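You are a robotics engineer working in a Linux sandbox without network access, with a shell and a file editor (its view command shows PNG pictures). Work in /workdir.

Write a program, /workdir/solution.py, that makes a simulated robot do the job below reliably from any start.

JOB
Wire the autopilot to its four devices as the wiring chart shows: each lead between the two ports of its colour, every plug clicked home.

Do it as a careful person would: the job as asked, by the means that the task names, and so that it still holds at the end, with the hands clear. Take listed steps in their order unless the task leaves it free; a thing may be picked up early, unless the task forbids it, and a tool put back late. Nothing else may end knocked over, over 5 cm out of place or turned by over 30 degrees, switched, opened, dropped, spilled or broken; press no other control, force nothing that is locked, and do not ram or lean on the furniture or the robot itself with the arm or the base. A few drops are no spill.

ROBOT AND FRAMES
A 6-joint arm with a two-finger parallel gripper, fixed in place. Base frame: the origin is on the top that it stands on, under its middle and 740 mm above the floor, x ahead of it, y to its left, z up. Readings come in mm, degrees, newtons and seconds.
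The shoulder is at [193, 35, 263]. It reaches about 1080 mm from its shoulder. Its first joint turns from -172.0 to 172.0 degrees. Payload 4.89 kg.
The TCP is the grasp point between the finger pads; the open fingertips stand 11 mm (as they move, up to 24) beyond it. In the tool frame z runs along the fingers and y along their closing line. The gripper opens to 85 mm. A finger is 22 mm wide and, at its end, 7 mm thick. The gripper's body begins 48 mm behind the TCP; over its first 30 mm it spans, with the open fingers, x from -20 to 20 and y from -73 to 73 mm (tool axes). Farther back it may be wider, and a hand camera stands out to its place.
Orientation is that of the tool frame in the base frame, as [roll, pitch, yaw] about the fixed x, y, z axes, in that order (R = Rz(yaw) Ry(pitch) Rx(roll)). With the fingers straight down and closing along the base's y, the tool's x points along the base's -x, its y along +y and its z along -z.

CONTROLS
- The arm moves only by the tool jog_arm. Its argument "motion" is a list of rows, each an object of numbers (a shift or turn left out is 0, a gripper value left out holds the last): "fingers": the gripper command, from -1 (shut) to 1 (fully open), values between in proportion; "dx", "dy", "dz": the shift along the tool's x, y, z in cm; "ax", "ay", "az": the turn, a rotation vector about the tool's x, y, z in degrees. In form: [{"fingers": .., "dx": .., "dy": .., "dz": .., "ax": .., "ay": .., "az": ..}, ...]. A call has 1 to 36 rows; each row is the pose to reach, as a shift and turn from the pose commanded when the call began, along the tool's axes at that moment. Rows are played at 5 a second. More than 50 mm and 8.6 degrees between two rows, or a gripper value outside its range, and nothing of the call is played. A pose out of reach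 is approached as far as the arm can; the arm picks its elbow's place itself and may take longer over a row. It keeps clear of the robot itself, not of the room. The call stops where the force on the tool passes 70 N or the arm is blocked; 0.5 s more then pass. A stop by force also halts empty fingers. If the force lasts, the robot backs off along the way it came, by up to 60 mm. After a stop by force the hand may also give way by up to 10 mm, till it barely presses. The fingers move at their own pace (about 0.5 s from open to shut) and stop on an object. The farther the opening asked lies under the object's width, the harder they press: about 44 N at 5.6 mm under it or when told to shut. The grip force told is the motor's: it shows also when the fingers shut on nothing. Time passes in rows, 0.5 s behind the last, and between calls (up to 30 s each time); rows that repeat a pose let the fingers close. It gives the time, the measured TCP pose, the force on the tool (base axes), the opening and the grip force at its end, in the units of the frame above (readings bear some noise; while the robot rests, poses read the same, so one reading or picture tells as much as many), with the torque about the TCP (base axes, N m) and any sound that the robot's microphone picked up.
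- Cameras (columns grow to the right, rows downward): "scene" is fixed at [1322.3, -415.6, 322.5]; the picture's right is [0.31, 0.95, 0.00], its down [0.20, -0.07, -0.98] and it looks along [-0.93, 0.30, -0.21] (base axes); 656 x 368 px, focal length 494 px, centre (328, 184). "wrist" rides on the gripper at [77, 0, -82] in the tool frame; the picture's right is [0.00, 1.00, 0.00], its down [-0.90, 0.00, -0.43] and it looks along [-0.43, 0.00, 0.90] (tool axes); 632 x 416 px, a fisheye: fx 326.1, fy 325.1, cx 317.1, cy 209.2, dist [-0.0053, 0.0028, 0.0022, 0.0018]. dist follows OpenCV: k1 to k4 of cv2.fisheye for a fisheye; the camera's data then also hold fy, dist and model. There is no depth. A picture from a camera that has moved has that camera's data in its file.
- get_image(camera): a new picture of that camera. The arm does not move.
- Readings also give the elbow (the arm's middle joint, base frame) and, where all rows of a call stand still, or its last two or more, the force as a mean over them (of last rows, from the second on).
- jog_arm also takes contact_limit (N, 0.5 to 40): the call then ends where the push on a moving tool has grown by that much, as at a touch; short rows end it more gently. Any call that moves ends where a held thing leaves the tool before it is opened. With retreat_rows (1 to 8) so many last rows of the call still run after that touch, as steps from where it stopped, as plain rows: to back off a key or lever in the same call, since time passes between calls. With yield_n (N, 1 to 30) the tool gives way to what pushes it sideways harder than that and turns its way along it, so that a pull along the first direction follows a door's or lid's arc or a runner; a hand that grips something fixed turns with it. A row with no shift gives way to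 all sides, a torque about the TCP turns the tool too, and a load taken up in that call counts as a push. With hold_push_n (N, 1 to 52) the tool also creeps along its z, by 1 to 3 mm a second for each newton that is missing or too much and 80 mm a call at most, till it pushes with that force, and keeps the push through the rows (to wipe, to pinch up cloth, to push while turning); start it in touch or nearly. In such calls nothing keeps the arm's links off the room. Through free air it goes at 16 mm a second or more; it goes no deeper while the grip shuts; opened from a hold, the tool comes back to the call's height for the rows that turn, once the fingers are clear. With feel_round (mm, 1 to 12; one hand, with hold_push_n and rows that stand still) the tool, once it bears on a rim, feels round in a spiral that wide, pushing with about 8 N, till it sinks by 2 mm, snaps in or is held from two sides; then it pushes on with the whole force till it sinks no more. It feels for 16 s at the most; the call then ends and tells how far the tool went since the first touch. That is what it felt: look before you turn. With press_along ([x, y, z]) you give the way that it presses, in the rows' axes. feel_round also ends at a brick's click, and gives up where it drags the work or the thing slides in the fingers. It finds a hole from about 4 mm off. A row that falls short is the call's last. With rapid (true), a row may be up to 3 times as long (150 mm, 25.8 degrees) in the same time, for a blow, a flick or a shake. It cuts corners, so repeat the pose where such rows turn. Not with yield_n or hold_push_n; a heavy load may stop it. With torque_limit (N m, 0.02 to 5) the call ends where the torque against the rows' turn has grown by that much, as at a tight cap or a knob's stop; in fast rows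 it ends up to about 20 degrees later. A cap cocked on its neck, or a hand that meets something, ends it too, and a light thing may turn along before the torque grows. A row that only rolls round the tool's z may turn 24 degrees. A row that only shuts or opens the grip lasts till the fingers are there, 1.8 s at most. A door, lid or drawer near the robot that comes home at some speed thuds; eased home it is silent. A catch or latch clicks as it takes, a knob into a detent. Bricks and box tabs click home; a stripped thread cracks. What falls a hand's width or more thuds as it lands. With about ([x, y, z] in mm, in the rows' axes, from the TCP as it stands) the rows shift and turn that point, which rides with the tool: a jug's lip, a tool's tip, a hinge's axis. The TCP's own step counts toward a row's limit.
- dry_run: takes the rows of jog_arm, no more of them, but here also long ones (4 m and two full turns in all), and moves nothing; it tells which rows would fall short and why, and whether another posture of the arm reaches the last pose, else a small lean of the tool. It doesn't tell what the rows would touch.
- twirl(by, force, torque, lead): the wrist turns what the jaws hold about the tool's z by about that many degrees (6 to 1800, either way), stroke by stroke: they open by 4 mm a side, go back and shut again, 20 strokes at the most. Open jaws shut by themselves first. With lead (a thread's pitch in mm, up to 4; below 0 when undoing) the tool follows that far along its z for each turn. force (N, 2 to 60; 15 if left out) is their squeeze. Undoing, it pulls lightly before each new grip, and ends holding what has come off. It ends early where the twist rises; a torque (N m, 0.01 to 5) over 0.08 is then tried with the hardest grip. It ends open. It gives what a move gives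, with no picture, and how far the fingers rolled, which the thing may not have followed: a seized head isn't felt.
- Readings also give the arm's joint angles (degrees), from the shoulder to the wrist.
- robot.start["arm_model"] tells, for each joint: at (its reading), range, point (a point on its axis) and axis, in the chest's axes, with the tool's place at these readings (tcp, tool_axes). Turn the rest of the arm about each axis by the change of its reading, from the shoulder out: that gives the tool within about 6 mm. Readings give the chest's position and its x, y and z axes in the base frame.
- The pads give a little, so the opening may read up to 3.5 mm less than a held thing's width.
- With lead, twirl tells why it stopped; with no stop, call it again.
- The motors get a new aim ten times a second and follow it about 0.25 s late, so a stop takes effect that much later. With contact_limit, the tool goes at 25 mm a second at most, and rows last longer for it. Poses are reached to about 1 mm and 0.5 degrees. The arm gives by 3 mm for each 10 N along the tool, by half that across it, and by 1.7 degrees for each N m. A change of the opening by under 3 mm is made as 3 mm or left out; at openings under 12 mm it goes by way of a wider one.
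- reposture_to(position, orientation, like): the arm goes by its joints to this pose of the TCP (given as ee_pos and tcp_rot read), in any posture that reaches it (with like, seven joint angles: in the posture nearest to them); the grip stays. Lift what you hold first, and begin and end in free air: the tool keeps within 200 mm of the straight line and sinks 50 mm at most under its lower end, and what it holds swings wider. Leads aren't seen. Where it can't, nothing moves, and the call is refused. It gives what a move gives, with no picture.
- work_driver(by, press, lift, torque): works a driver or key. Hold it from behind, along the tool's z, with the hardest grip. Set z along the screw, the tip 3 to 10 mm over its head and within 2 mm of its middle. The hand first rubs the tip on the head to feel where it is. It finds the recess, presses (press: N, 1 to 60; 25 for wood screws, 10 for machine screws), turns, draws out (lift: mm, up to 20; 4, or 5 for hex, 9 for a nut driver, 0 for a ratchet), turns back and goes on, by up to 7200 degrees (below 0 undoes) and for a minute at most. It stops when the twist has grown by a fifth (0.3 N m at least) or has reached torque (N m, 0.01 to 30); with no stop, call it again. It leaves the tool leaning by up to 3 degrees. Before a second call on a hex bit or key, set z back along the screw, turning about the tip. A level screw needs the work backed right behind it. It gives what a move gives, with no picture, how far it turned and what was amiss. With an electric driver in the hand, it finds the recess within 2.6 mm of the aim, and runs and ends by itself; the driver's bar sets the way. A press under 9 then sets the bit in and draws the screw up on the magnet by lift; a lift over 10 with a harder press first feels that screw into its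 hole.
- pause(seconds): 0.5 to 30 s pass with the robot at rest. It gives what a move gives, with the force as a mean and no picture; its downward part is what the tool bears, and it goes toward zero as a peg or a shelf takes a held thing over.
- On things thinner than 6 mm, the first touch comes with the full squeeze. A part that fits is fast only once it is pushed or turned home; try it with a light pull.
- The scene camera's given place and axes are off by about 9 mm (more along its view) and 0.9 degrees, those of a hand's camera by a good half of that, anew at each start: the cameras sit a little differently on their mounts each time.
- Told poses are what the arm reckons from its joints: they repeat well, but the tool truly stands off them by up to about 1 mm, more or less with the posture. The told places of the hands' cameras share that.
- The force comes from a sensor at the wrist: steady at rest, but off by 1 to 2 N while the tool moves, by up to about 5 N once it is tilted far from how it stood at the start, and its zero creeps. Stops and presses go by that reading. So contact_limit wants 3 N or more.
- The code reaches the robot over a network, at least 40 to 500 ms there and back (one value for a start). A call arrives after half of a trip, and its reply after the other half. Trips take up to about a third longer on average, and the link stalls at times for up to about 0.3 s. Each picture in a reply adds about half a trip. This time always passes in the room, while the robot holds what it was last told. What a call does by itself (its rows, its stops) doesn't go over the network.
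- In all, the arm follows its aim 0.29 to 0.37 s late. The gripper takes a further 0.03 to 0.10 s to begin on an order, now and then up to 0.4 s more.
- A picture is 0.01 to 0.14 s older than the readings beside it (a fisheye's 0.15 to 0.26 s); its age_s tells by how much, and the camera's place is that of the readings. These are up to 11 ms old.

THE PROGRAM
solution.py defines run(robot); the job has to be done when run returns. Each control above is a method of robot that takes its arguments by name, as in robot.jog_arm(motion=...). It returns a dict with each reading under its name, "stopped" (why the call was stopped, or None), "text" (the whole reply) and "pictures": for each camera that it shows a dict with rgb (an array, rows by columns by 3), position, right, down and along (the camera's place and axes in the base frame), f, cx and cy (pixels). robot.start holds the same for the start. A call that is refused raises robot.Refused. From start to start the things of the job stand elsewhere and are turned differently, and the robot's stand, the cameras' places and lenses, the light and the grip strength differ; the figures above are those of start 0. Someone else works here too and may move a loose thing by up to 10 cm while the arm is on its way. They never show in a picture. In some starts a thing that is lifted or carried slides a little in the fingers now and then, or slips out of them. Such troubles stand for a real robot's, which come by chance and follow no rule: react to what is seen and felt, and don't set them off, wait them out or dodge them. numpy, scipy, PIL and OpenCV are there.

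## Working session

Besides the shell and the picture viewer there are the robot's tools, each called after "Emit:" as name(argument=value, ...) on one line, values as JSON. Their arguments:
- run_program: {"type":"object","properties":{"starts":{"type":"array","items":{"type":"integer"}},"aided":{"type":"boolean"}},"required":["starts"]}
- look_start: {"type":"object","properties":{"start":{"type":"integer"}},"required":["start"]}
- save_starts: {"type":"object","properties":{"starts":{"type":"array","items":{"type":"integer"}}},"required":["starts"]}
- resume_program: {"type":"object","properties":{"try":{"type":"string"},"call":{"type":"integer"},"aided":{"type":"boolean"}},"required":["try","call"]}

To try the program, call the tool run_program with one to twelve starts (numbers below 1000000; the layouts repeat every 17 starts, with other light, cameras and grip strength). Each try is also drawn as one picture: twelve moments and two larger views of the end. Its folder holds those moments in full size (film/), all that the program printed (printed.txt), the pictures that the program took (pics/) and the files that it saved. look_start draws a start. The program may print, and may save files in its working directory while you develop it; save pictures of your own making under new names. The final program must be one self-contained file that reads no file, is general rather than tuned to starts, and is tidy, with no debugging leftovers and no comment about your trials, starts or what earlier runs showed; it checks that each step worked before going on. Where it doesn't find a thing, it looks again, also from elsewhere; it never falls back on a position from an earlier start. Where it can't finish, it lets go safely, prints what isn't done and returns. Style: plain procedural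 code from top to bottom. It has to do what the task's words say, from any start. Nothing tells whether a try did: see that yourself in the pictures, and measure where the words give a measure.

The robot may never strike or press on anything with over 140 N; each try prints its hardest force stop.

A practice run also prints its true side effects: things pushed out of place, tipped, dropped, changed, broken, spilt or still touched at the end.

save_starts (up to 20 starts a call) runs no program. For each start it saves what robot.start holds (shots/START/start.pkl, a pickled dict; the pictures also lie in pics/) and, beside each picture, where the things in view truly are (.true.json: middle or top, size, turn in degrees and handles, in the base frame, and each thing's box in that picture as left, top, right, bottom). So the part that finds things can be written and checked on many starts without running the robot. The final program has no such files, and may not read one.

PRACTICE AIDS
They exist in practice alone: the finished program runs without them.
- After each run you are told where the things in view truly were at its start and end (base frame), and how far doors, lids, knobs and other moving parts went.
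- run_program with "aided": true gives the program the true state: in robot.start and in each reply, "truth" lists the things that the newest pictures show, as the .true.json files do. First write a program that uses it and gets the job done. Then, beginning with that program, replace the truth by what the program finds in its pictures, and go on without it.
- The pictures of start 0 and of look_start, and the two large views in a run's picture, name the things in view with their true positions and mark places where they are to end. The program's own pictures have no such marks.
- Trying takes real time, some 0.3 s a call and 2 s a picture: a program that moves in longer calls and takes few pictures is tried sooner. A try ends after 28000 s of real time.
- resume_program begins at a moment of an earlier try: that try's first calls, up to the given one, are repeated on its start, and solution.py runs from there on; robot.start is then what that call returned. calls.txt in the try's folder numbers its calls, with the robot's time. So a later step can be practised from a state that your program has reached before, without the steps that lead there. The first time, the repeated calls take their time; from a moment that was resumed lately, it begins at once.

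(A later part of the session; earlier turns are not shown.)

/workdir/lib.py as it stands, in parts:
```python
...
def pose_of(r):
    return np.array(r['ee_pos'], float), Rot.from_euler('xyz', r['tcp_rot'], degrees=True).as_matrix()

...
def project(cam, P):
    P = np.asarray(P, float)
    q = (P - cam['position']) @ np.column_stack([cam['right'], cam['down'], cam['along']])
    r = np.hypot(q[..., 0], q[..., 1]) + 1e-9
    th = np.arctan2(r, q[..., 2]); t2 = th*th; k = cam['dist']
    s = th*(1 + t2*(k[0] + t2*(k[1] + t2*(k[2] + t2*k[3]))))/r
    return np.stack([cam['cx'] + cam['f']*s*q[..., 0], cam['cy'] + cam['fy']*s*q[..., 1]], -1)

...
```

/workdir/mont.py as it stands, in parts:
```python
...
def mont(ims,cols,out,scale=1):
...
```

```bash
cd /workdir && ls && cat lib.py && cat harness.py && cat explore7.py && cat mont.py
```

```text
explore1.py
explore2.py
explore3.py
explore4.py
explore5.py
explore6.py
explore7.py
harness.py
lib.py
mont.py
pics
runs
shots
solution.py
start0
t1.py
t2.py
t3.py
t4.py
t5.py
t6.py
t7.py
tmp
import numpy as np, cv2, pickle
from scipy.spatial.transform import Rotation as Rot

def pose_of(r):
    return np.array(r['ee_pos'], float), Rot.from_euler('xyz', r['tcp_rot'], degrees=True).as_matrix()

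def tool_R(heading, tilt, flip=False):
    """heading: direction (deg) the hand faces; tilt: lean of z toward heading. flip False: camera behind."""
    h = np.radians(heading); t = np.radians(tilt)
    f = np.array([np.cos(h), np.sin(h), 0]); up = np.array([0, 0, 1.])
    z = f*np.sin(t) - up*np.cos(t)
    x = -(f*np.cos(t) + up*np.sin(t))
    if flip: x = -x
    return np.column_stack([x, np.cross(z, x), z])

def rows_to(p0, R0, p1, R1, step=40, turn=7.5, fingers=None):
    d = R0.T @ (np.asarray(p1) - p0); rv = Rot.from_matrix(R0.T @ R1).as_rotvec(degrees=True)
    n = int(max(1, np.ceil(np.linalg.norm(d)/step), np.ceil(np.linalg.norm(rv)/turn)))
    rows = []
    for k in range(1, n+1):
        a = k/n
        r = dict(dx=d[0]*a/10, dy=d[1]*a/10, dz=d[2]*a/10, ax=rv[0]*a, ay=rv[1]*a, az=rv[2]*a)
        r = {k: float(v) for k, v in r.items()}
        if fingers is not None: r['fingers'] = fingers
        rows.append(r)
    return rows

def project(cam, P):
    P = np.asarray(P, float)
    q = (P - cam['position']) @ np.column_stack([cam['right'], cam['down'], cam['along']])
    r = np.hypot(q[..., 0], q[..., 1]) + 1e-9
    th = np.arctan2(r, q[..., 2]); t2 = th*th; k = cam['dist']
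    s = th*(1 + t2*(k[0] + t2*(k[1] + t2*(k[2] + t2*k[3]))))/r
    return np.stack([cam['cx'] + cam['f']*s*q[..., 0], cam['cy'] + cam['fy']*s*q[..., 1]], -1)

def rays(cam, uv):
    uv = np.asarray(uv, float)
    x = (uv[..., 0] - cam['cx'])/cam['f']; y = (uv[..., 1] - cam['cy'])/cam['fy']
    d = np.hypot(x, y) + 1e-12; th = d.copy(); k = cam['dist']
    for _ in range(5):
        t2 = th*th
        th = d/(1 + t2*(k[0] + t2*(k[1] + t2*(k[2] + t2*k[3]))))
    s = np.sin(th)/d
    return np.stack([x*s, y*s, np.cos(th)], -1) @ np.array([cam['right'], cam['down'], cam['along']])

def triang(obs):
    A = np.zeros((3, 3)); b = np.zeros(3)
    for cam, uv in obs:
        d = rays(cam, uv); M = np.eye(3) - np.outer(d, d); A += M; b += M @ cam['position']
    return np.linalg.solve(A, b)

def rectify(cam, o, u, v, us, vs):
    P = np.asarray(o, float) + us[None, :, None]*np.asarray(u, float) + vs[:, None, None]*np.asarray(v, float)
    m = project(cam, P).astype(np.float32)
    return cv2.remap(cam['rgb'], m[..., 0], m[..., 1], cv2.INTER_CUBIC)

def corr(cam,x):
    A=np.column_stack([cam['right'],cam['down'],cam['along']])
    c=dict(cam); c['position']=cam['position']+A@x[:3]
    B=A@Rot.from_rotvec(x[3:6],degrees=True).as_matrix()
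    c['right'],c['down'],c['along']=B.T
    return c
STD=('clock','ee_pos','tcp_rot','wrist_force','moment','grip_width','gripper_force','joint angles','elbow',"joints allow a turn about the tool's z of",'chest position','chest axes')
S={}; log=[]
def init(rb):
    global robot
    robot=rb; S['r']=rb.start; S['cmd']=pose_of(rb.start)
def brief(tag, r):
    extra=[l for l in r['text'].split('\n') if not l.split(':')[0] in STD]
    print(tag, r['clock'], r['ee_pos'], r['tcp_rot'], 'F', r['wrist_force'], 'M', r['moment'], 'w', r['grip_width'], r['gripper_force'], extra)
def go(p, R, fingers=None, step=40, hold=1, **k):
    p0, R0 = S['cmd']
    rows = rows_to(p0, R0, p, R, fingers=fingers, step=step)
    rows += [rows[-1]]*hold
    S['r'] = r = robot.jog_arm(motion=rows, **k)
    S['cmd'] = (np.array(p, float), R)
    if r['stopped']:
        d = np.array(p)-p0; a = np.clip((np.array(r['ee_pos'])-p0)@d/(d@d), 0, 1)
        S['cmd'] = (p0+a*d, R)
    brief('go %s' % np.round(p, 1), r)
    if 'out of reach' in r['text']: raise SystemExit
    return r
def snap(c='wrist'):
    r = robot.get_image(camera=c)
    log.append((S['r'], r)); pickle.dump(log, open('log.pkl', 'wb'))
def op(w): return w/42.5-1
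def hv(h): return np.array([np.cos(np.radians(h)), np.sin(np.radians(h)), 0])
def run(rb):
    init(rb)
    go([550, -200, 300], tool_R(90, 20, True))
    T = 35
    for (x,y,yaw,off,tip,w,hz),px in [((495,-69,5,-1.5,13,16,6.5),280.0),((364,-109,-31,.5,9,16,6),520.2),((703,-137,31,-2,14,13,6.5),560.2),((592,-142,23,0,10,13,6.5),800.1)]:
        h = 90+yaw; f = hv(h)
        R = tool_R(h, T, True)
        B = np.array([x, y, hz]) + off*f
        p = B - 4*f + [0, 0, 1.0-hz] - R@[-11, 0, 24]
        held = R.T@(B-p)
        go(p+[0, 0, 80], R, fingers=op(w+14))
        go(p+[0, 0, 20], R); snap()
        go(p, R, step=5)
        go(p, R, fingers=-1, hold=3); snap()
        go(p+[0, 0, 60], R, step=15); snap()
        R = tool_R(90, T, True); f = hv(90)
        home = np.array([px, -24.3, 40.8]) - 15*f - R@held
        pre = home - f*(tip+4)
        print('home', home)
        go(pre - 25*f + [0, 0, 20], R, step=20); snap()
        go(pre, R, step=10); snap()
        for k in range(22):
            r = go(S['cmd'][0]+f*(1.5), R)
            if abs(r['wrist_force'][1]) > 32 or r['stopped']: break
        snap()
        go(S['cmd'][0]-f*(S['cmd'][0][1]-r['ee_pos'][1]), R)
        go(S['cmd'][0], R, fingers=op(w+10), hold=3); snap()
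        go(S['cmd'][0]+[0, -20, 60], R, step=15); snap()
    snap('scene')
import sys,cv2,numpy as np
def mont(ims,cols,out,scale=1):
    ims=[cv2.imread(i) if isinstance(i,str) else i for i in ims]
    h=max(i.shape[0] for i in ims);w=max(i.shape[1] for i in ims)
    rows=(len(ims)+cols-1)//cols
    M=np.zeros((rows*h,cols*w,3),np.uint8)
    for k,i in enumerate(ims):
        M[k//cols*h:k//cols*h+i.shape[0],k%cols*w:k%cols*w+i.shape[1]]=i
    if scale!=1: M=cv2.resize(M,None,fx=scale,fy=scale,interpolation=cv2.INTER_CUBIC if scale>1 else cv2.INTER_AREA)
    cv2.imwrite(out,M)
if __name__=='__main__':
    mont(sys.argv[4:],int(sys.argv[2]),sys.argv[1],float(sys.argv[3]))
```

View /workdir/start0/pics/000_scene.png

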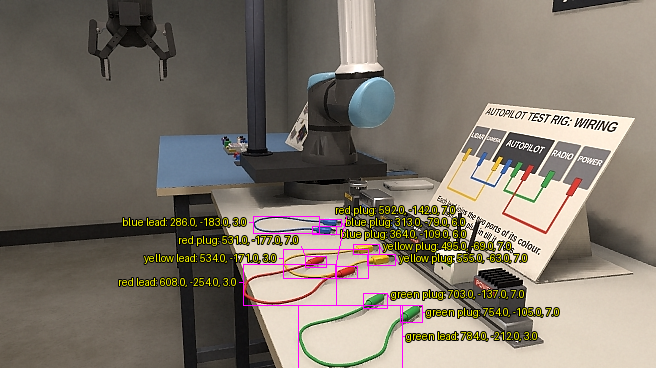

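```bash
cd /workdir && cat > t8.py <<'E'
import pickle, numpy as np, glob
from lib import *
np.set_printoptions(precision=3,suppress=True,linewidth=200)
for s in range(17):
    st=pickle.load(open(f'shots/{s}/start.pkl','rb'))
    p,R=pose_of(st); c=st['pictures']['wrist']
    print(s, p, st['tcp_rot'], R.T@(np.array(c['position'])-p), R.T@c['along'], R.T@c['right'], c['rgb'].shape, c['f'],c['cx'],c['cy'],c.get('dist'), c.get('model'))
    c=st['pictures']['scene']; print('      ',c['position'],c['along'],c['rgb'].shape,c['f'])
E
python t8.py; python mont.py tmp/a.png 4 0.7 shots/{0,2,5,11,16,12,3,7}/pics/*wrist.png; ls runs runs/008_start11 runs/008_start11/pics
```

```text
0 [ 321.1 -463.2  322.4] [180.0, 0.0, -180.0] [ 76.1   0.1 -82.4] [-0.43   0.     0.903] [-0.001  1.    -0.001] (416, 632, 3) 326.1 317.1 209.2 [-0.005  0.003  0.002  0.002] fisheye
       [1322.3 -415.6  322.5] [-0.929  0.303 -0.212] (368, 656, 3) 493.9
1 [451.2 198.5 324.5] [-180.0, 0.0, -180.0] [ 76.6   0.4 -81.9] [-0.431  0.     0.902] [-0.001  1.    -0.001] (416, 632, 3) 326.1 317.1 209.2 [-0.005  0.003  0.002  0.002] fisheye
       [1243.9 -570.7  393.1] [-0.822  0.492 -0.286] (368, 656, 3) 500.2
2 [  50.8 -614.2  314.4] [-180.0, 0.0, 179.9] [ 78.401   0.363 -82.   ] [-0.431 -0.     0.902] [0.001 1.    0.001] (416, 632, 3) 326.1 317.1 209.2 [-0.005  0.003  0.002  0.002] fisheye
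       [-446.3 -442.9  469.6] [ 0.924 -0.039 -0.38 ] (368, 656, 3) 475.1
3 [ 259.7 -421.5  324.9] [179.9, 0.0, 180.0] [ 77.8    -0.356 -82.301] [-0.43   0.     0.903] [-0.  1. -0.] (416, 632, 3) 326.1 317.1 209.2 [-0.005  0.003  0.002  0.002] fisheye
       [1148.4 -722.4  355.3] [-0.718  0.65  -0.249] (368, 656, 3) 497.1
4 [ 319.5 -446.   350.2] [180.0, 0.0, 180.0] [ 76.4  -0.3 -82.3] [-0.43   0.001  0.903] [ 0.002  1.    -0.001] (416, 632, 3) 326.1 317.1 209.2 [-0.005  0.003  0.002  0.002] fisheye
       [-470.2 -351.1  402.4] [ 0.954 -0.098 -0.285] (368, 656, 3) 505.5
5 [632.4  25.2 334.8] [-180.0, 0.0, -180.0] [ 76.9  -0.4 -82.2] [-0.43   0.     0.902] [0. 1. 0.] (416, 632, 3) 326.1 317.1 209.2 [-0.005  0.003  0.002  0.002] fisheye
       [1057.8 -650.5  623.6] [-0.639  0.562 -0.525] (368, 656, 3) 505.5
6 [ 475.2 -341.   324.3] [-180.0, 0.0, 180.0] [ 77.3   0.4 -82.3] [-0.429  0.002  0.903] [ 0.001  1.    -0.002] (416, 632, 3) 326.1 317.1 209.2 [-0.005  0.003  0.002  0.002] fisheye
       [-168.2 -634.8  353.6] [ 0.822  0.508 -0.257] (368, 656, 3) 479.3
7 [ 432.4 -321.8  353.9] [180.0, 0.0, -180.0] [ 77.1  -0.7 -82.2] [-0.43   0.002  0.903] [ 0.002  1.    -0.001] (416, 632, 3) 326.1 317.1 209.2 [-0.005  0.003  0.002  0.002] fisheye
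       [-179.2 -496.3  487. ] [ 0.84   0.33  -0.432] (368, 656, 3) 430.7
8 [588.   70.8 305.6] [-180.0, 0.1, -180.0] [ 77.856   0.2   -82.536] [-0.429  0.001  0.903] [ 0.     1.    -0.001] (416, 632, 3) 326.1 317.1 209.2 [-0.005  0.003  0.002  0.002] fisheye
       [ -80.  -728.8  320.3] [ 0.776  0.601 -0.191] (368, 656, 3) 505.5
9 [ 366.2 -312.2  300.9] [-180.0, 0.0, 180.0] [ 76.    0.4 -82.4] [-0.429 -0.001  0.903] [0.    1.    0.001] (416, 632, 3) 326.1 317.1 209.2 [-0.005  0.003  0.002  0.002] fisheye
       [1223.3 -602.8  344.9] [-0.831  0.504 -0.237] (368, 656, 3) 496.0
10 [ 437.5 -284.4  377.3] [180.0, -0.1, -179.9] [ 76.745  -0.766 -82.266] [-0.43  -0.002  0.903] [-0.     1.     0.002] (416, 632, 3) 326.1 317.1 209.2 [-0.005  0.003  0.002  0.002] fisheye
       [-118.6 -649.6  475.5] [ 0.739  0.563 -0.371] (368, 656, 3) 499.6
11 [501.5  93.4 367.9] [-179.9, 0.0, 179.9] [ 75.701   0.227 -80.501] [-0.431 -0.001  0.902] [0.    1.    0.001] (416, 632, 3) 326.1 317.1 209.2 [-0.005  0.003  0.002  0.002] fisheye
       [-161.4 -563.8  340.7] [ 0.84   0.488 -0.238] (368, 656, 3) 484.8
12 [ 602.7 -147.5  344.9] [179.9, 0.0, 180.0] [ 76.3     0.043 -82.2  ] [-0.43   0.001  0.903] [ 0.001  1.    -0.001] (416, 632, 3) 326.1 317.1 209.2 [-0.005  0.003  0.002  0.002] fisheye
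       [-128.7 -656.8  326.7] [ 0.772  0.601 -0.204] (368, 656, 3) 505.5
13 [ 370.4 -281.5  326.9] [179.9, 0.0, 180.0] [ 77.5    -0.156 -82.3  ] [-0.43  -0.001  0.903] [-0.001  1.     0.001] (416, 632, 3) 326.1 317.1 209.2 [-0.005  0.003  0.002  0.002] fisheye
       [ -59.  -778.3  343.1] [ 0.729  0.632 -0.263] (368, 656, 3) 505.5
14 [ 432.3 -196.5  360.2] [-179.9, 0.0, 179.9] [ 76.4     0.023 -82.3  ] [-0.429  0.001  0.903] [ 0.001  1.    -0.001] (416, 632, 3) 326.1 317.1 209.2 [-0.005  0.003  0.002  0.002] fisheye
       [ -66.7 -453.3  700.6] [ 0.689  0.281 -0.668] (368, 656, 3) 442.8
15 [459.6  26.5 277.2] [-180.0, 0.0, 180.0] [ 76.7  -0.5 -82.3] [-0.431 -0.002  0.902] [-0.001  1.     0.002] (416, 632, 3) 326.1 317.1 209.2 [-0.005  0.003  0.002  0.002] fisheye
       [1137.5 -768.9  344.9] [-0.743  0.63  -0.227] (368, 656, 3) 505.5
16 [ 416.1 -253.1  277.1] [180.0, -0.1, -180.0] [ 77.743  -0.9   -82.064] [-0.43  -0.001  0.903] [0.    1.    0.001] (416, 632, 3) 326.1 317.1 209.2 [-0.005  0.003  0.002  0.002] fisheye
       [1114.8 -689.9  449.3] [-0.762  0.55  -0.343] (368, 656, 3) 505.5
runs:
002_start1
003_start0
004_start0
005_start0
006_start0
007_start0
007_start1
007_start2
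007_start3
007_start4
007_start5
007_start6
007_start7
007_start8
008_start10
008_start11
008_start12
008_start13
008_start14
008_start15
008_start16
008_start9
009_start0
010_start0
011_start0

runs/008_start11:
calls.txt
film
film.png
log.pkl
pics
printed.txt
solution.py

runs/008_start11/pics:
000_scene.json
000_scene.png
000_wrist.json
000_wrist.png
004_wrist.json
004_wrist.png
006_wrist.json
006_wrist.png
008_wrist.json
008_wrist.png
011_wrist.json
011_wrist.png
013_wrist.json
013_wrist.png
```

View /workdir/tmp/a.png

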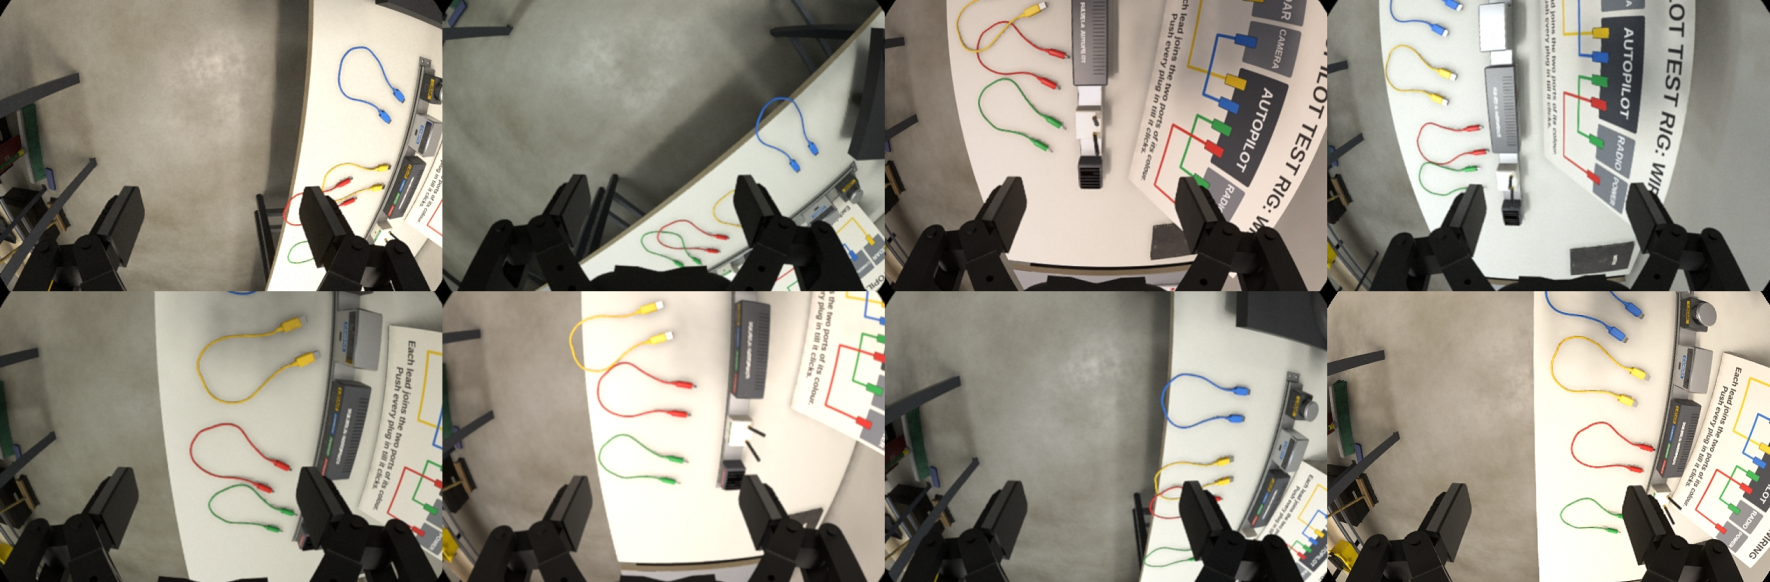

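```bash
cd /workdir && cat t7.py | head -60; cat > t9.py <<'E'
import pickle, numpy as np, glob, sys
from lib import *
from mont import mont
np.set_printoptions(precision=3,suppress=True,linewidth=200)
ims=[]
for s in (2,5,11,16):
    d=glob.glob(f'runs/00[78]_start{s}')[0]
    L=pickle.load(open(d+'/log.pkl','rb'))
    for k in (1,2,4):
        r,g=L[k]; c=g['pictures']['wrist']; im=c['rgb'][...,::-1].copy()
        for t in g['truth']:
            if 'plug' in t['name']:
                key=[k for k in t if k in('middle','centre','position','pos')]
                P=np.array(t[key[0]],float); u=project(c,P); cv2.circle(im,(int(u[0]),int(u[1])),2,(255,0,255),-1)
        ims.append(im)
        print(s,k,r['ee_pos'],r['tcp_rot'],c['position'],c.get('age_s'))
print(t)
mont(ims,3,'tmp/a.png',1)
E
python t9.py
```

```text
from lib import *
from mont import mont
import glob
def tints(rgb):
    r,g,b=np.moveaxis(rgb.astype(np.float32),-1,0); m=np.maximum(np.maximum(r,g),b)+15
    return np.stack([(np.minimum(r,g)-b)/m,(b-np.maximum(r,g))/m,(g-np.maximum(r,b))/m,(r-np.maximum(g,b))/m],-1)
N=['yellow','blue','green','red']
for s in range(17):
    L=pickle.load(open(glob.glob(f'runs/00[78]_start{s}/log.pkl')[0],'rb'))
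    out={n:[] for n in N}; tab=[]
    for l in L[1:]:
        c=l[1]['pictures']['wrist']; T=tints(c['rgb'])
        for t in l[1]['truth']:
            if 'plug' in t['name']:
                q=project(c,np.array(t['centre'])+[0,0,3]).round().astype(int)
                if 5<q[0]<627 and 5<q[1]<240:
                    n=t['name'].split()[0]
                    w=T[q[1]-3:q[1]+4,q[0]-3:q[0]+4].reshape(-1,4)
                    out[n].append(w[np.argsort(w[:,N.index(n)])[-10]])
        m=c['rgb'].min(2)>110
        tab.append(np.percentile(T[m],90,axis=0))
    print(s,'table',np.max(tab,0).round(2),*[f'{n[0]} {np.percentile(np.array(out[n])[:,i],[0,50]).round(2)} o{np.delete(np.array(out[n]),i,1).max():.2f}' for i,n in enumerate(N)])
2 1 [385.5, -427.5, 339.5] [179.8, -0.1, -131.0] [ 334.  -485.9  421.9] 0.234
2 2 [360.0, -458.0, 199.9] [-179.6, 20.1, -130.7] [ 293.1 -534.   250.4] 0.214
2 4 [399.0, -413.5, 130.4] [-179.9, 29.9, -130.9] [ 327.7 -494.5  162.8] 0.237
5 1 [529.0, -111.7, 340.2] [180.0, 0.3, -90.2] [ 528.9 -189.6  422. ] 0.188
5 2 [529.3, -153.3, 200.2] [180.0, 19.6, -89.7] [ 529.8 -253.4  251.9] 0.189
5 4 [529.4, -91.4, 130.1] [-179.8, 29.8, -89.9] [ 529.5 -199.1  163.1] 0.163
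11 1 [544.8, -126.8, 340.1] [179.9, 0.0, -90.1] [ 545.1 -202.5  420.5] 0.203
11 2 [545.6, -167.4, 199.8] [179.9, 20.1, -89.9] [ 546.5 -265.5  249.1] 0.198
11 4 [545.1, -107.5, 129.4] [-180.0, 30.4, -89.9] [ 545.3 -212.9  160.4] 0.189
16 1 [469.4, -146.8, 339.9] [179.9, -0.2, -90.1] [ 469.4 -225.1  421.9] 0.22
16 2 [469.4, -187.4, 199.9] [-179.9, 20.2, -89.8] [ 469.4 -288.9  250.2] 0.229
16 4 [469.8, -126.9, 129.6] [180.0, 30.1, -90.0] [ 469.1 -235.7  161.8] 0.233
{'name': 'wiring chart', 'centre': [496.0, 164.0, 133.0], 'size': [420.0, 193.0, 265.0], 'yaw': 5.0, 'tilt': 0, 'foot_top_z': [0.0, 265.0]}
```

View /workdir/tmp/a.png

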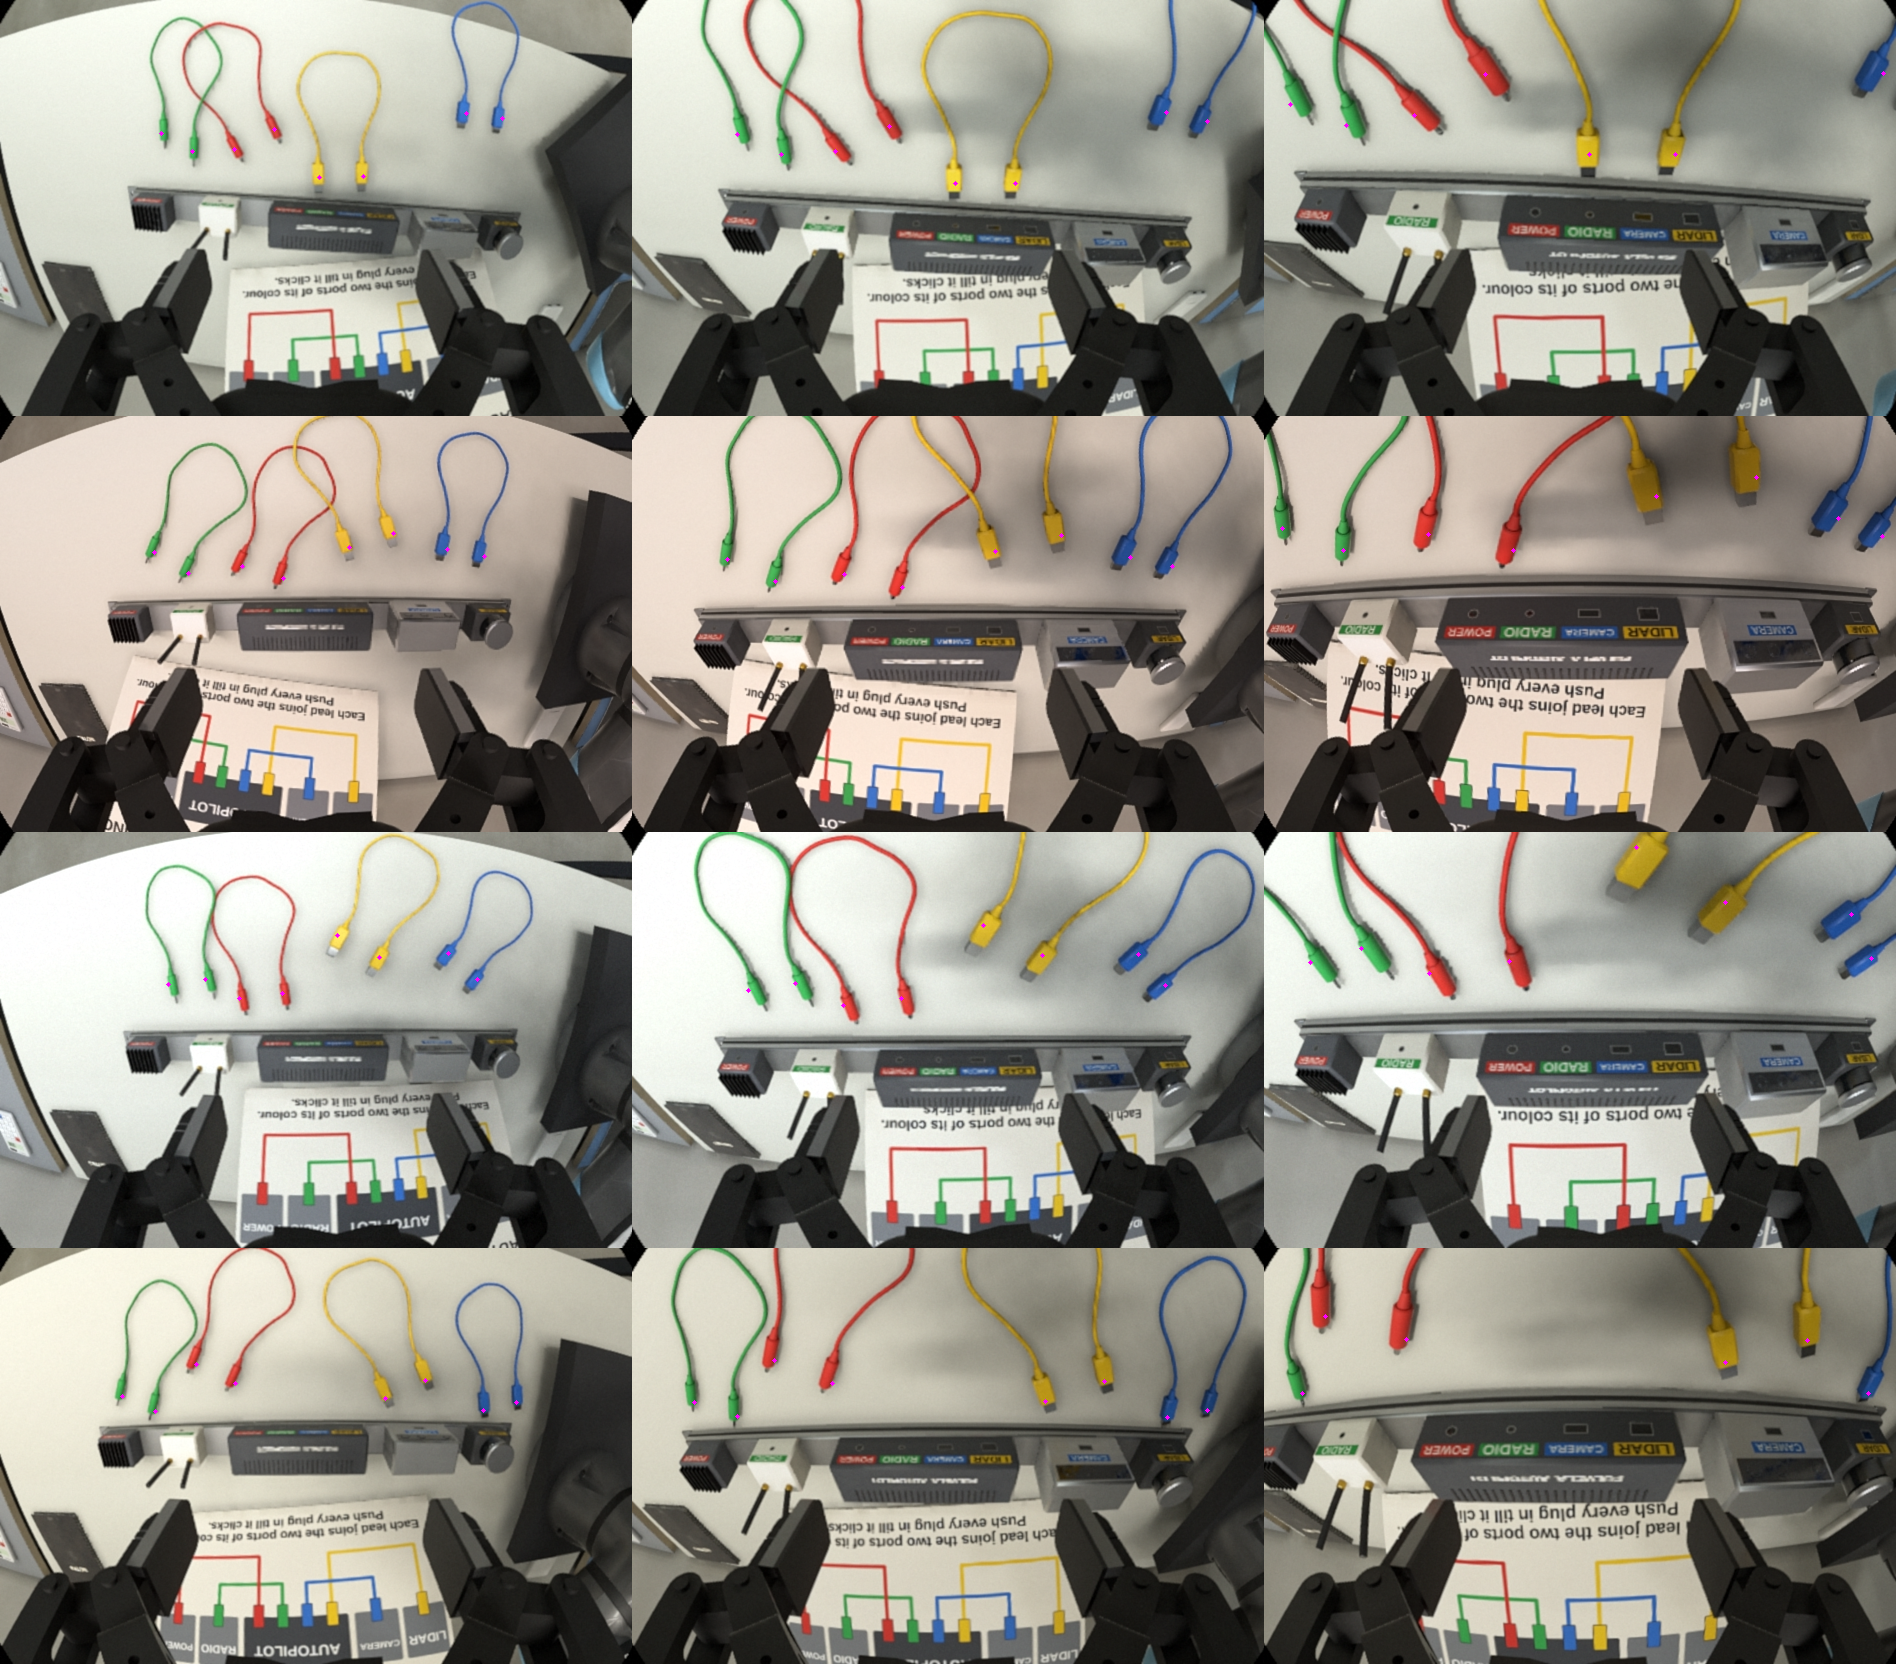

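```bash
cd /workdir && cat > t10.py <<'E'
import pickle, numpy as np
from lib import *
from mont import mont
L=pickle.load(open('runs/011_start0/log.pkl','rb'))
ims=[]
for j in (0,1,4):
  for k in range(4):
    c=L[k*8+j][1]['pictures']['wrist']; im=c['rgb'][170:400,217:417,::-1]
    ims.append(im)
mont(ims,4,'tmp/a.png',2.2)
print(L[0][1]['pictures']['wrist'].keys()); print(L[0][0]['text'])
E
python t10.py
```

```text
dict_keys(['position', 'right', 'down', 'along', 'f', 'cx', 'cy', 'fy', 'dist', 'model', 'age_s', 'rgb'])
clock: 8.2
ee_pos: [495.8, -79.3, 47.2]
tcp_rot: [179.9, -34.9, 95.0]
wrist_force: [0.6, 0.6, 1.1]
moment: [-0.11, 0.05, 0.06]
grip_width: 30.0
gripper_force: 0.1
joint angles: [-41.5, 28.7, 0.0, 123.0, 124.8, 66.8, 37.8]
elbow: [217.0, -130.0, 636.1]
joints allow a turn about the tool's z of: [130.0, -210.0]
chest position: [0.1, 0.1, 263.1]
chest axes: [[1.0, 0.0, 0.0], [0.0, 1.0, 0.0], [0.0, 0.0, 1.0]]
```

View /workdir/tmp/a.png

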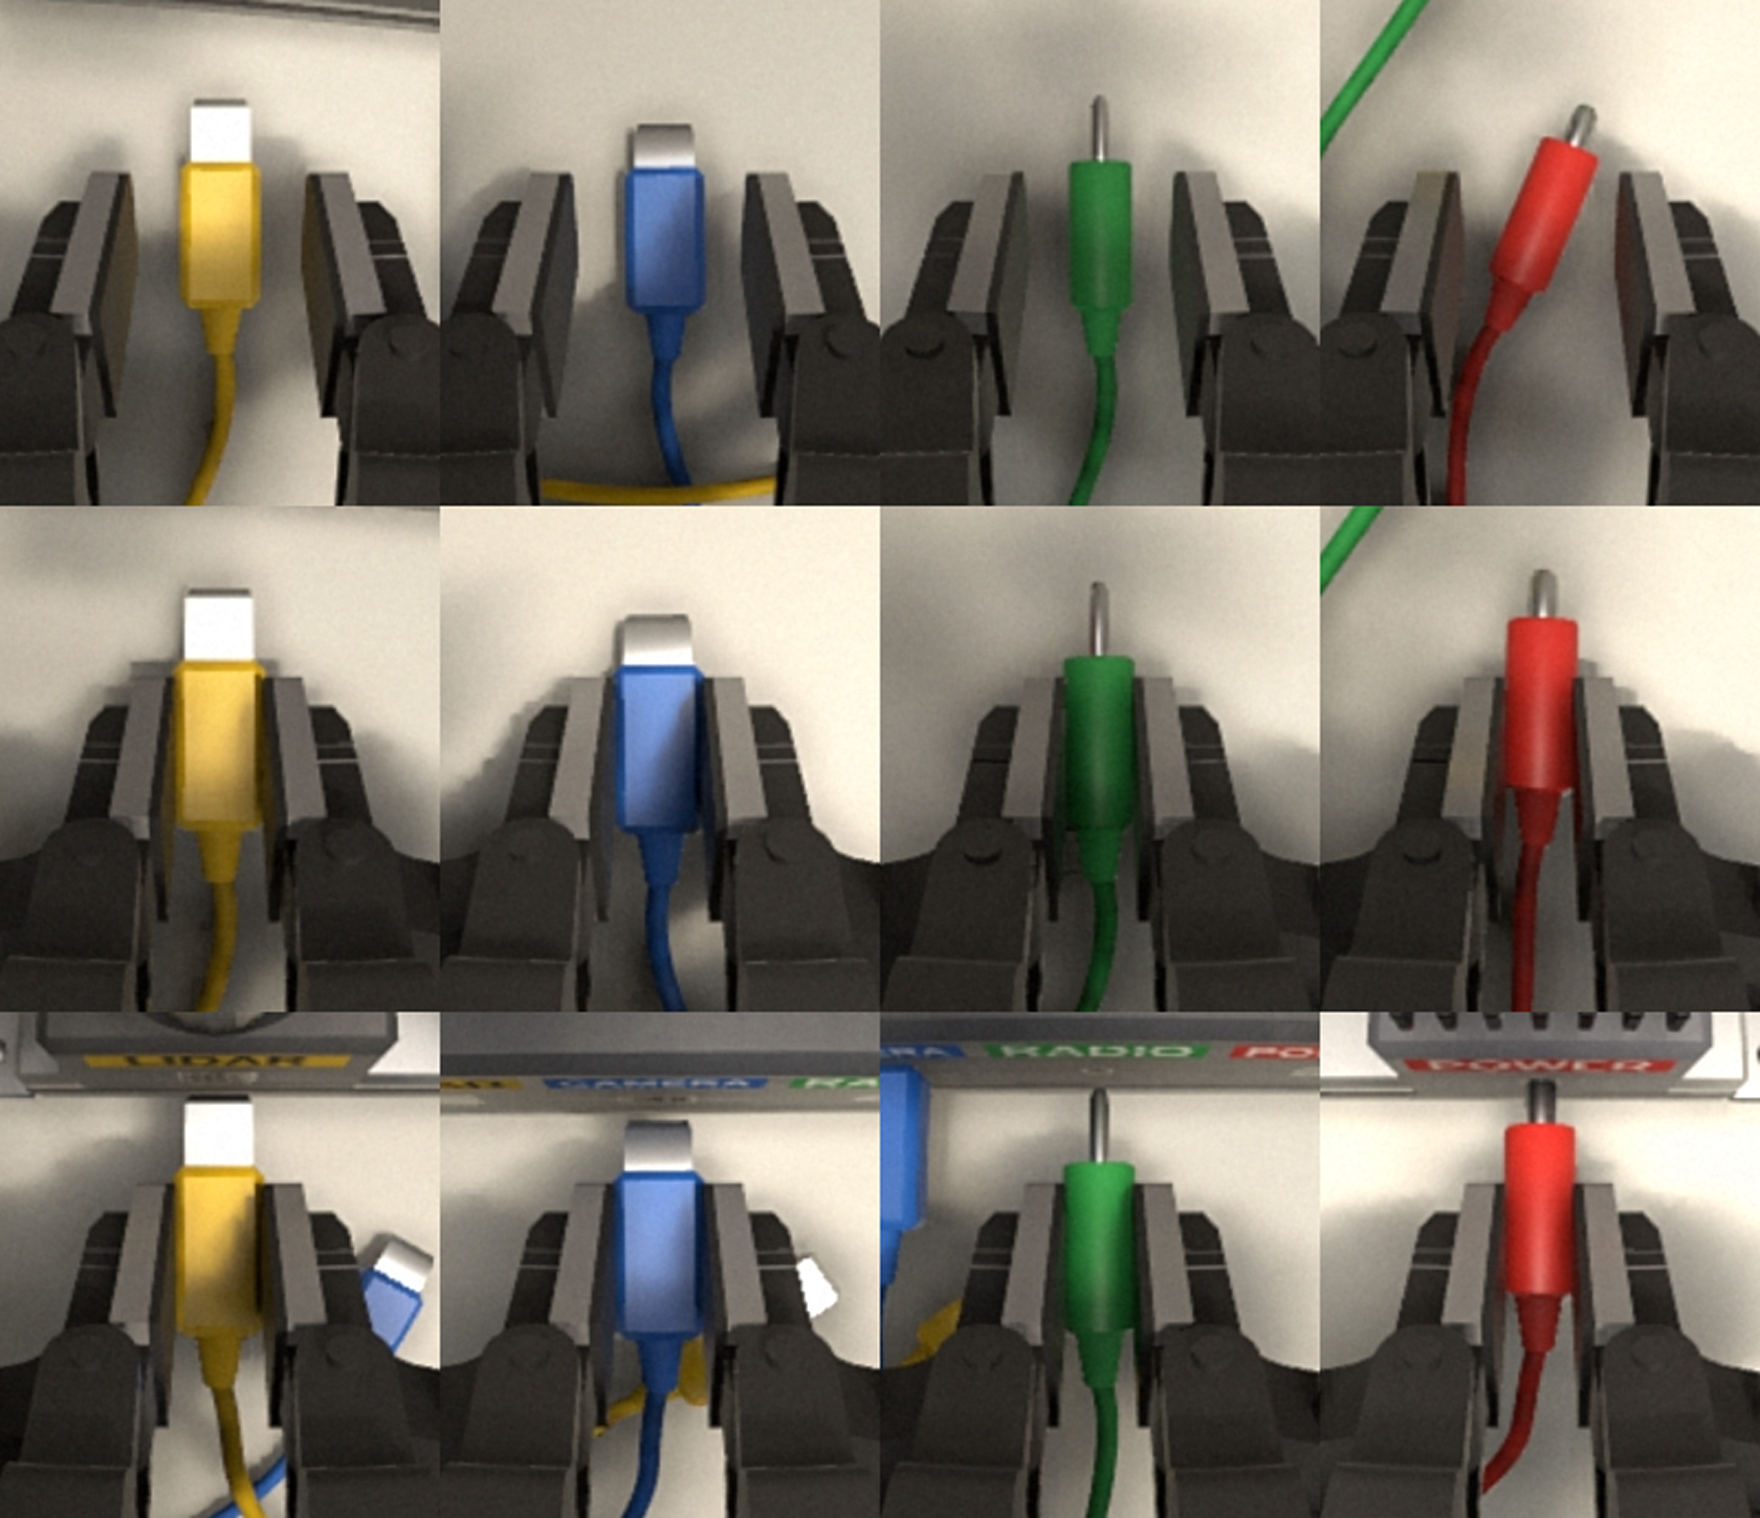

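```bash
cd /workdir && wc -l t[1-6].py && grep -l least_squares t*.py && cat t3.py | head -70
```

```text
  10 t1.py
  65 t2.py
  15 t3.py
   8 t4.py
  29 t5.py
   5 t6.py
 132 total
t2.py
from lib import *
from mont import mont
L=pickle.load(open('runs/005_start0/log.pkl','rb'))
he,P=pickle.load(open('tmp/he0.pkl','rb'))
ims=[]
for k,(x,y,yaw) in enumerate([(495,-69,5),(364,-109,-31),(703,-137,31),(592,-142,23)]):
    for i in range(4):
        c=corr(L[k*4+i][1]['pictures']['wrist'],he)
        h=np.radians(90+yaw); f=np.array([np.cos(h),np.sin(h),0]); l=np.array([f[1],-f[0],0])
        im=rectify(c,[x,y,6.5],f,l,np.arange(-40,35,1/6),np.arange(-20,20,1/6))[...,::-1].copy()
        im[::30,::3]=(255,0,255); im[::3,::30]=(255,0,255); im[:,240]=(0,0,0); im[120]=0
        d=c['position']-[x,y,6.5]
        cv2.putText(im,str(np.round([d@f,d@l,d[2]])),(5,20),0,.6,(0,0,0),2)
        ims.append(im)
mont(ims,4,'tmp/a.png')
```

```bash
cd /workdir && cat > t11.py <<'E'
import pickle, numpy as np
from lib import *
from mont import mont
L=pickle.load(open('runs/004_start0/log.pkl','rb'))
for k,l in enumerate(L):
    c=l[1]['pictures'].get('wrist')
    if c: print(k, np.round(c['position']), np.round(c['along'],2))
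ims=[cv2.imread('runs/011_start0/film/'+f) for f in sorted(__import__('os').listdir('runs/011_start0/film'))[-2:]]
print([i.shape for i in ims])
mont([L[k][1]['pictures']['wrist']['rgb'][...,::-1] for k in (0,3,6,9)],2,'tmp/a.png',1.3)
E
python t11.py
```

```text
0 [ 551. -277.  382.] [-0.    0.43 -0.9 ]
1 [ 320. -177.   94.] [-0.15  0.86 -0.49]
2 [ 340. -180.   93.] [ 0.    0.87 -0.49]
3 [ 348. -173.   93.] [ 0.3   0.82 -0.49]
4 [ 419. -160.  130.] [-0.22  0.61 -0.76]
5 [ 500. -175.   94.] [ 0.    0.87 -0.49]
6 [ 596. -165.   93.] [-0.44  0.75 -0.49]
7 [ 486. -165.   94.] [ 0.44  0.75 -0.49]
8 [ 580. -175.   92.] [ 0.    0.87 -0.49]
9 [ 541. -157.  152.] [ 0.    0.43 -0.9 ]
10 [ 541. -203.   94.] [ 0.    0.94 -0.33]
11 [ 701. -178.   93.] [-0.01  0.87 -0.49]
12 [ 787. -181.  102.] [-0.28  0.78 -0.57]
13 [ 801. -180.   94.] [-0.    0.87 -0.49]
14 [ 769. -170.  130.] [ 0.22  0.61 -0.76]
15 [ 880. -246.  150.] [-0.    0.65 -0.76]
17 [ 880. -245.  150.] [ 0.    0.65 -0.76]
18 [ 881. -246.  149.] [-0.    0.65 -0.76]
19 [ 881. -244.  150.] [ 0.    0.64 -0.76]
[(400, 640, 3), (400, 640, 3)]
```

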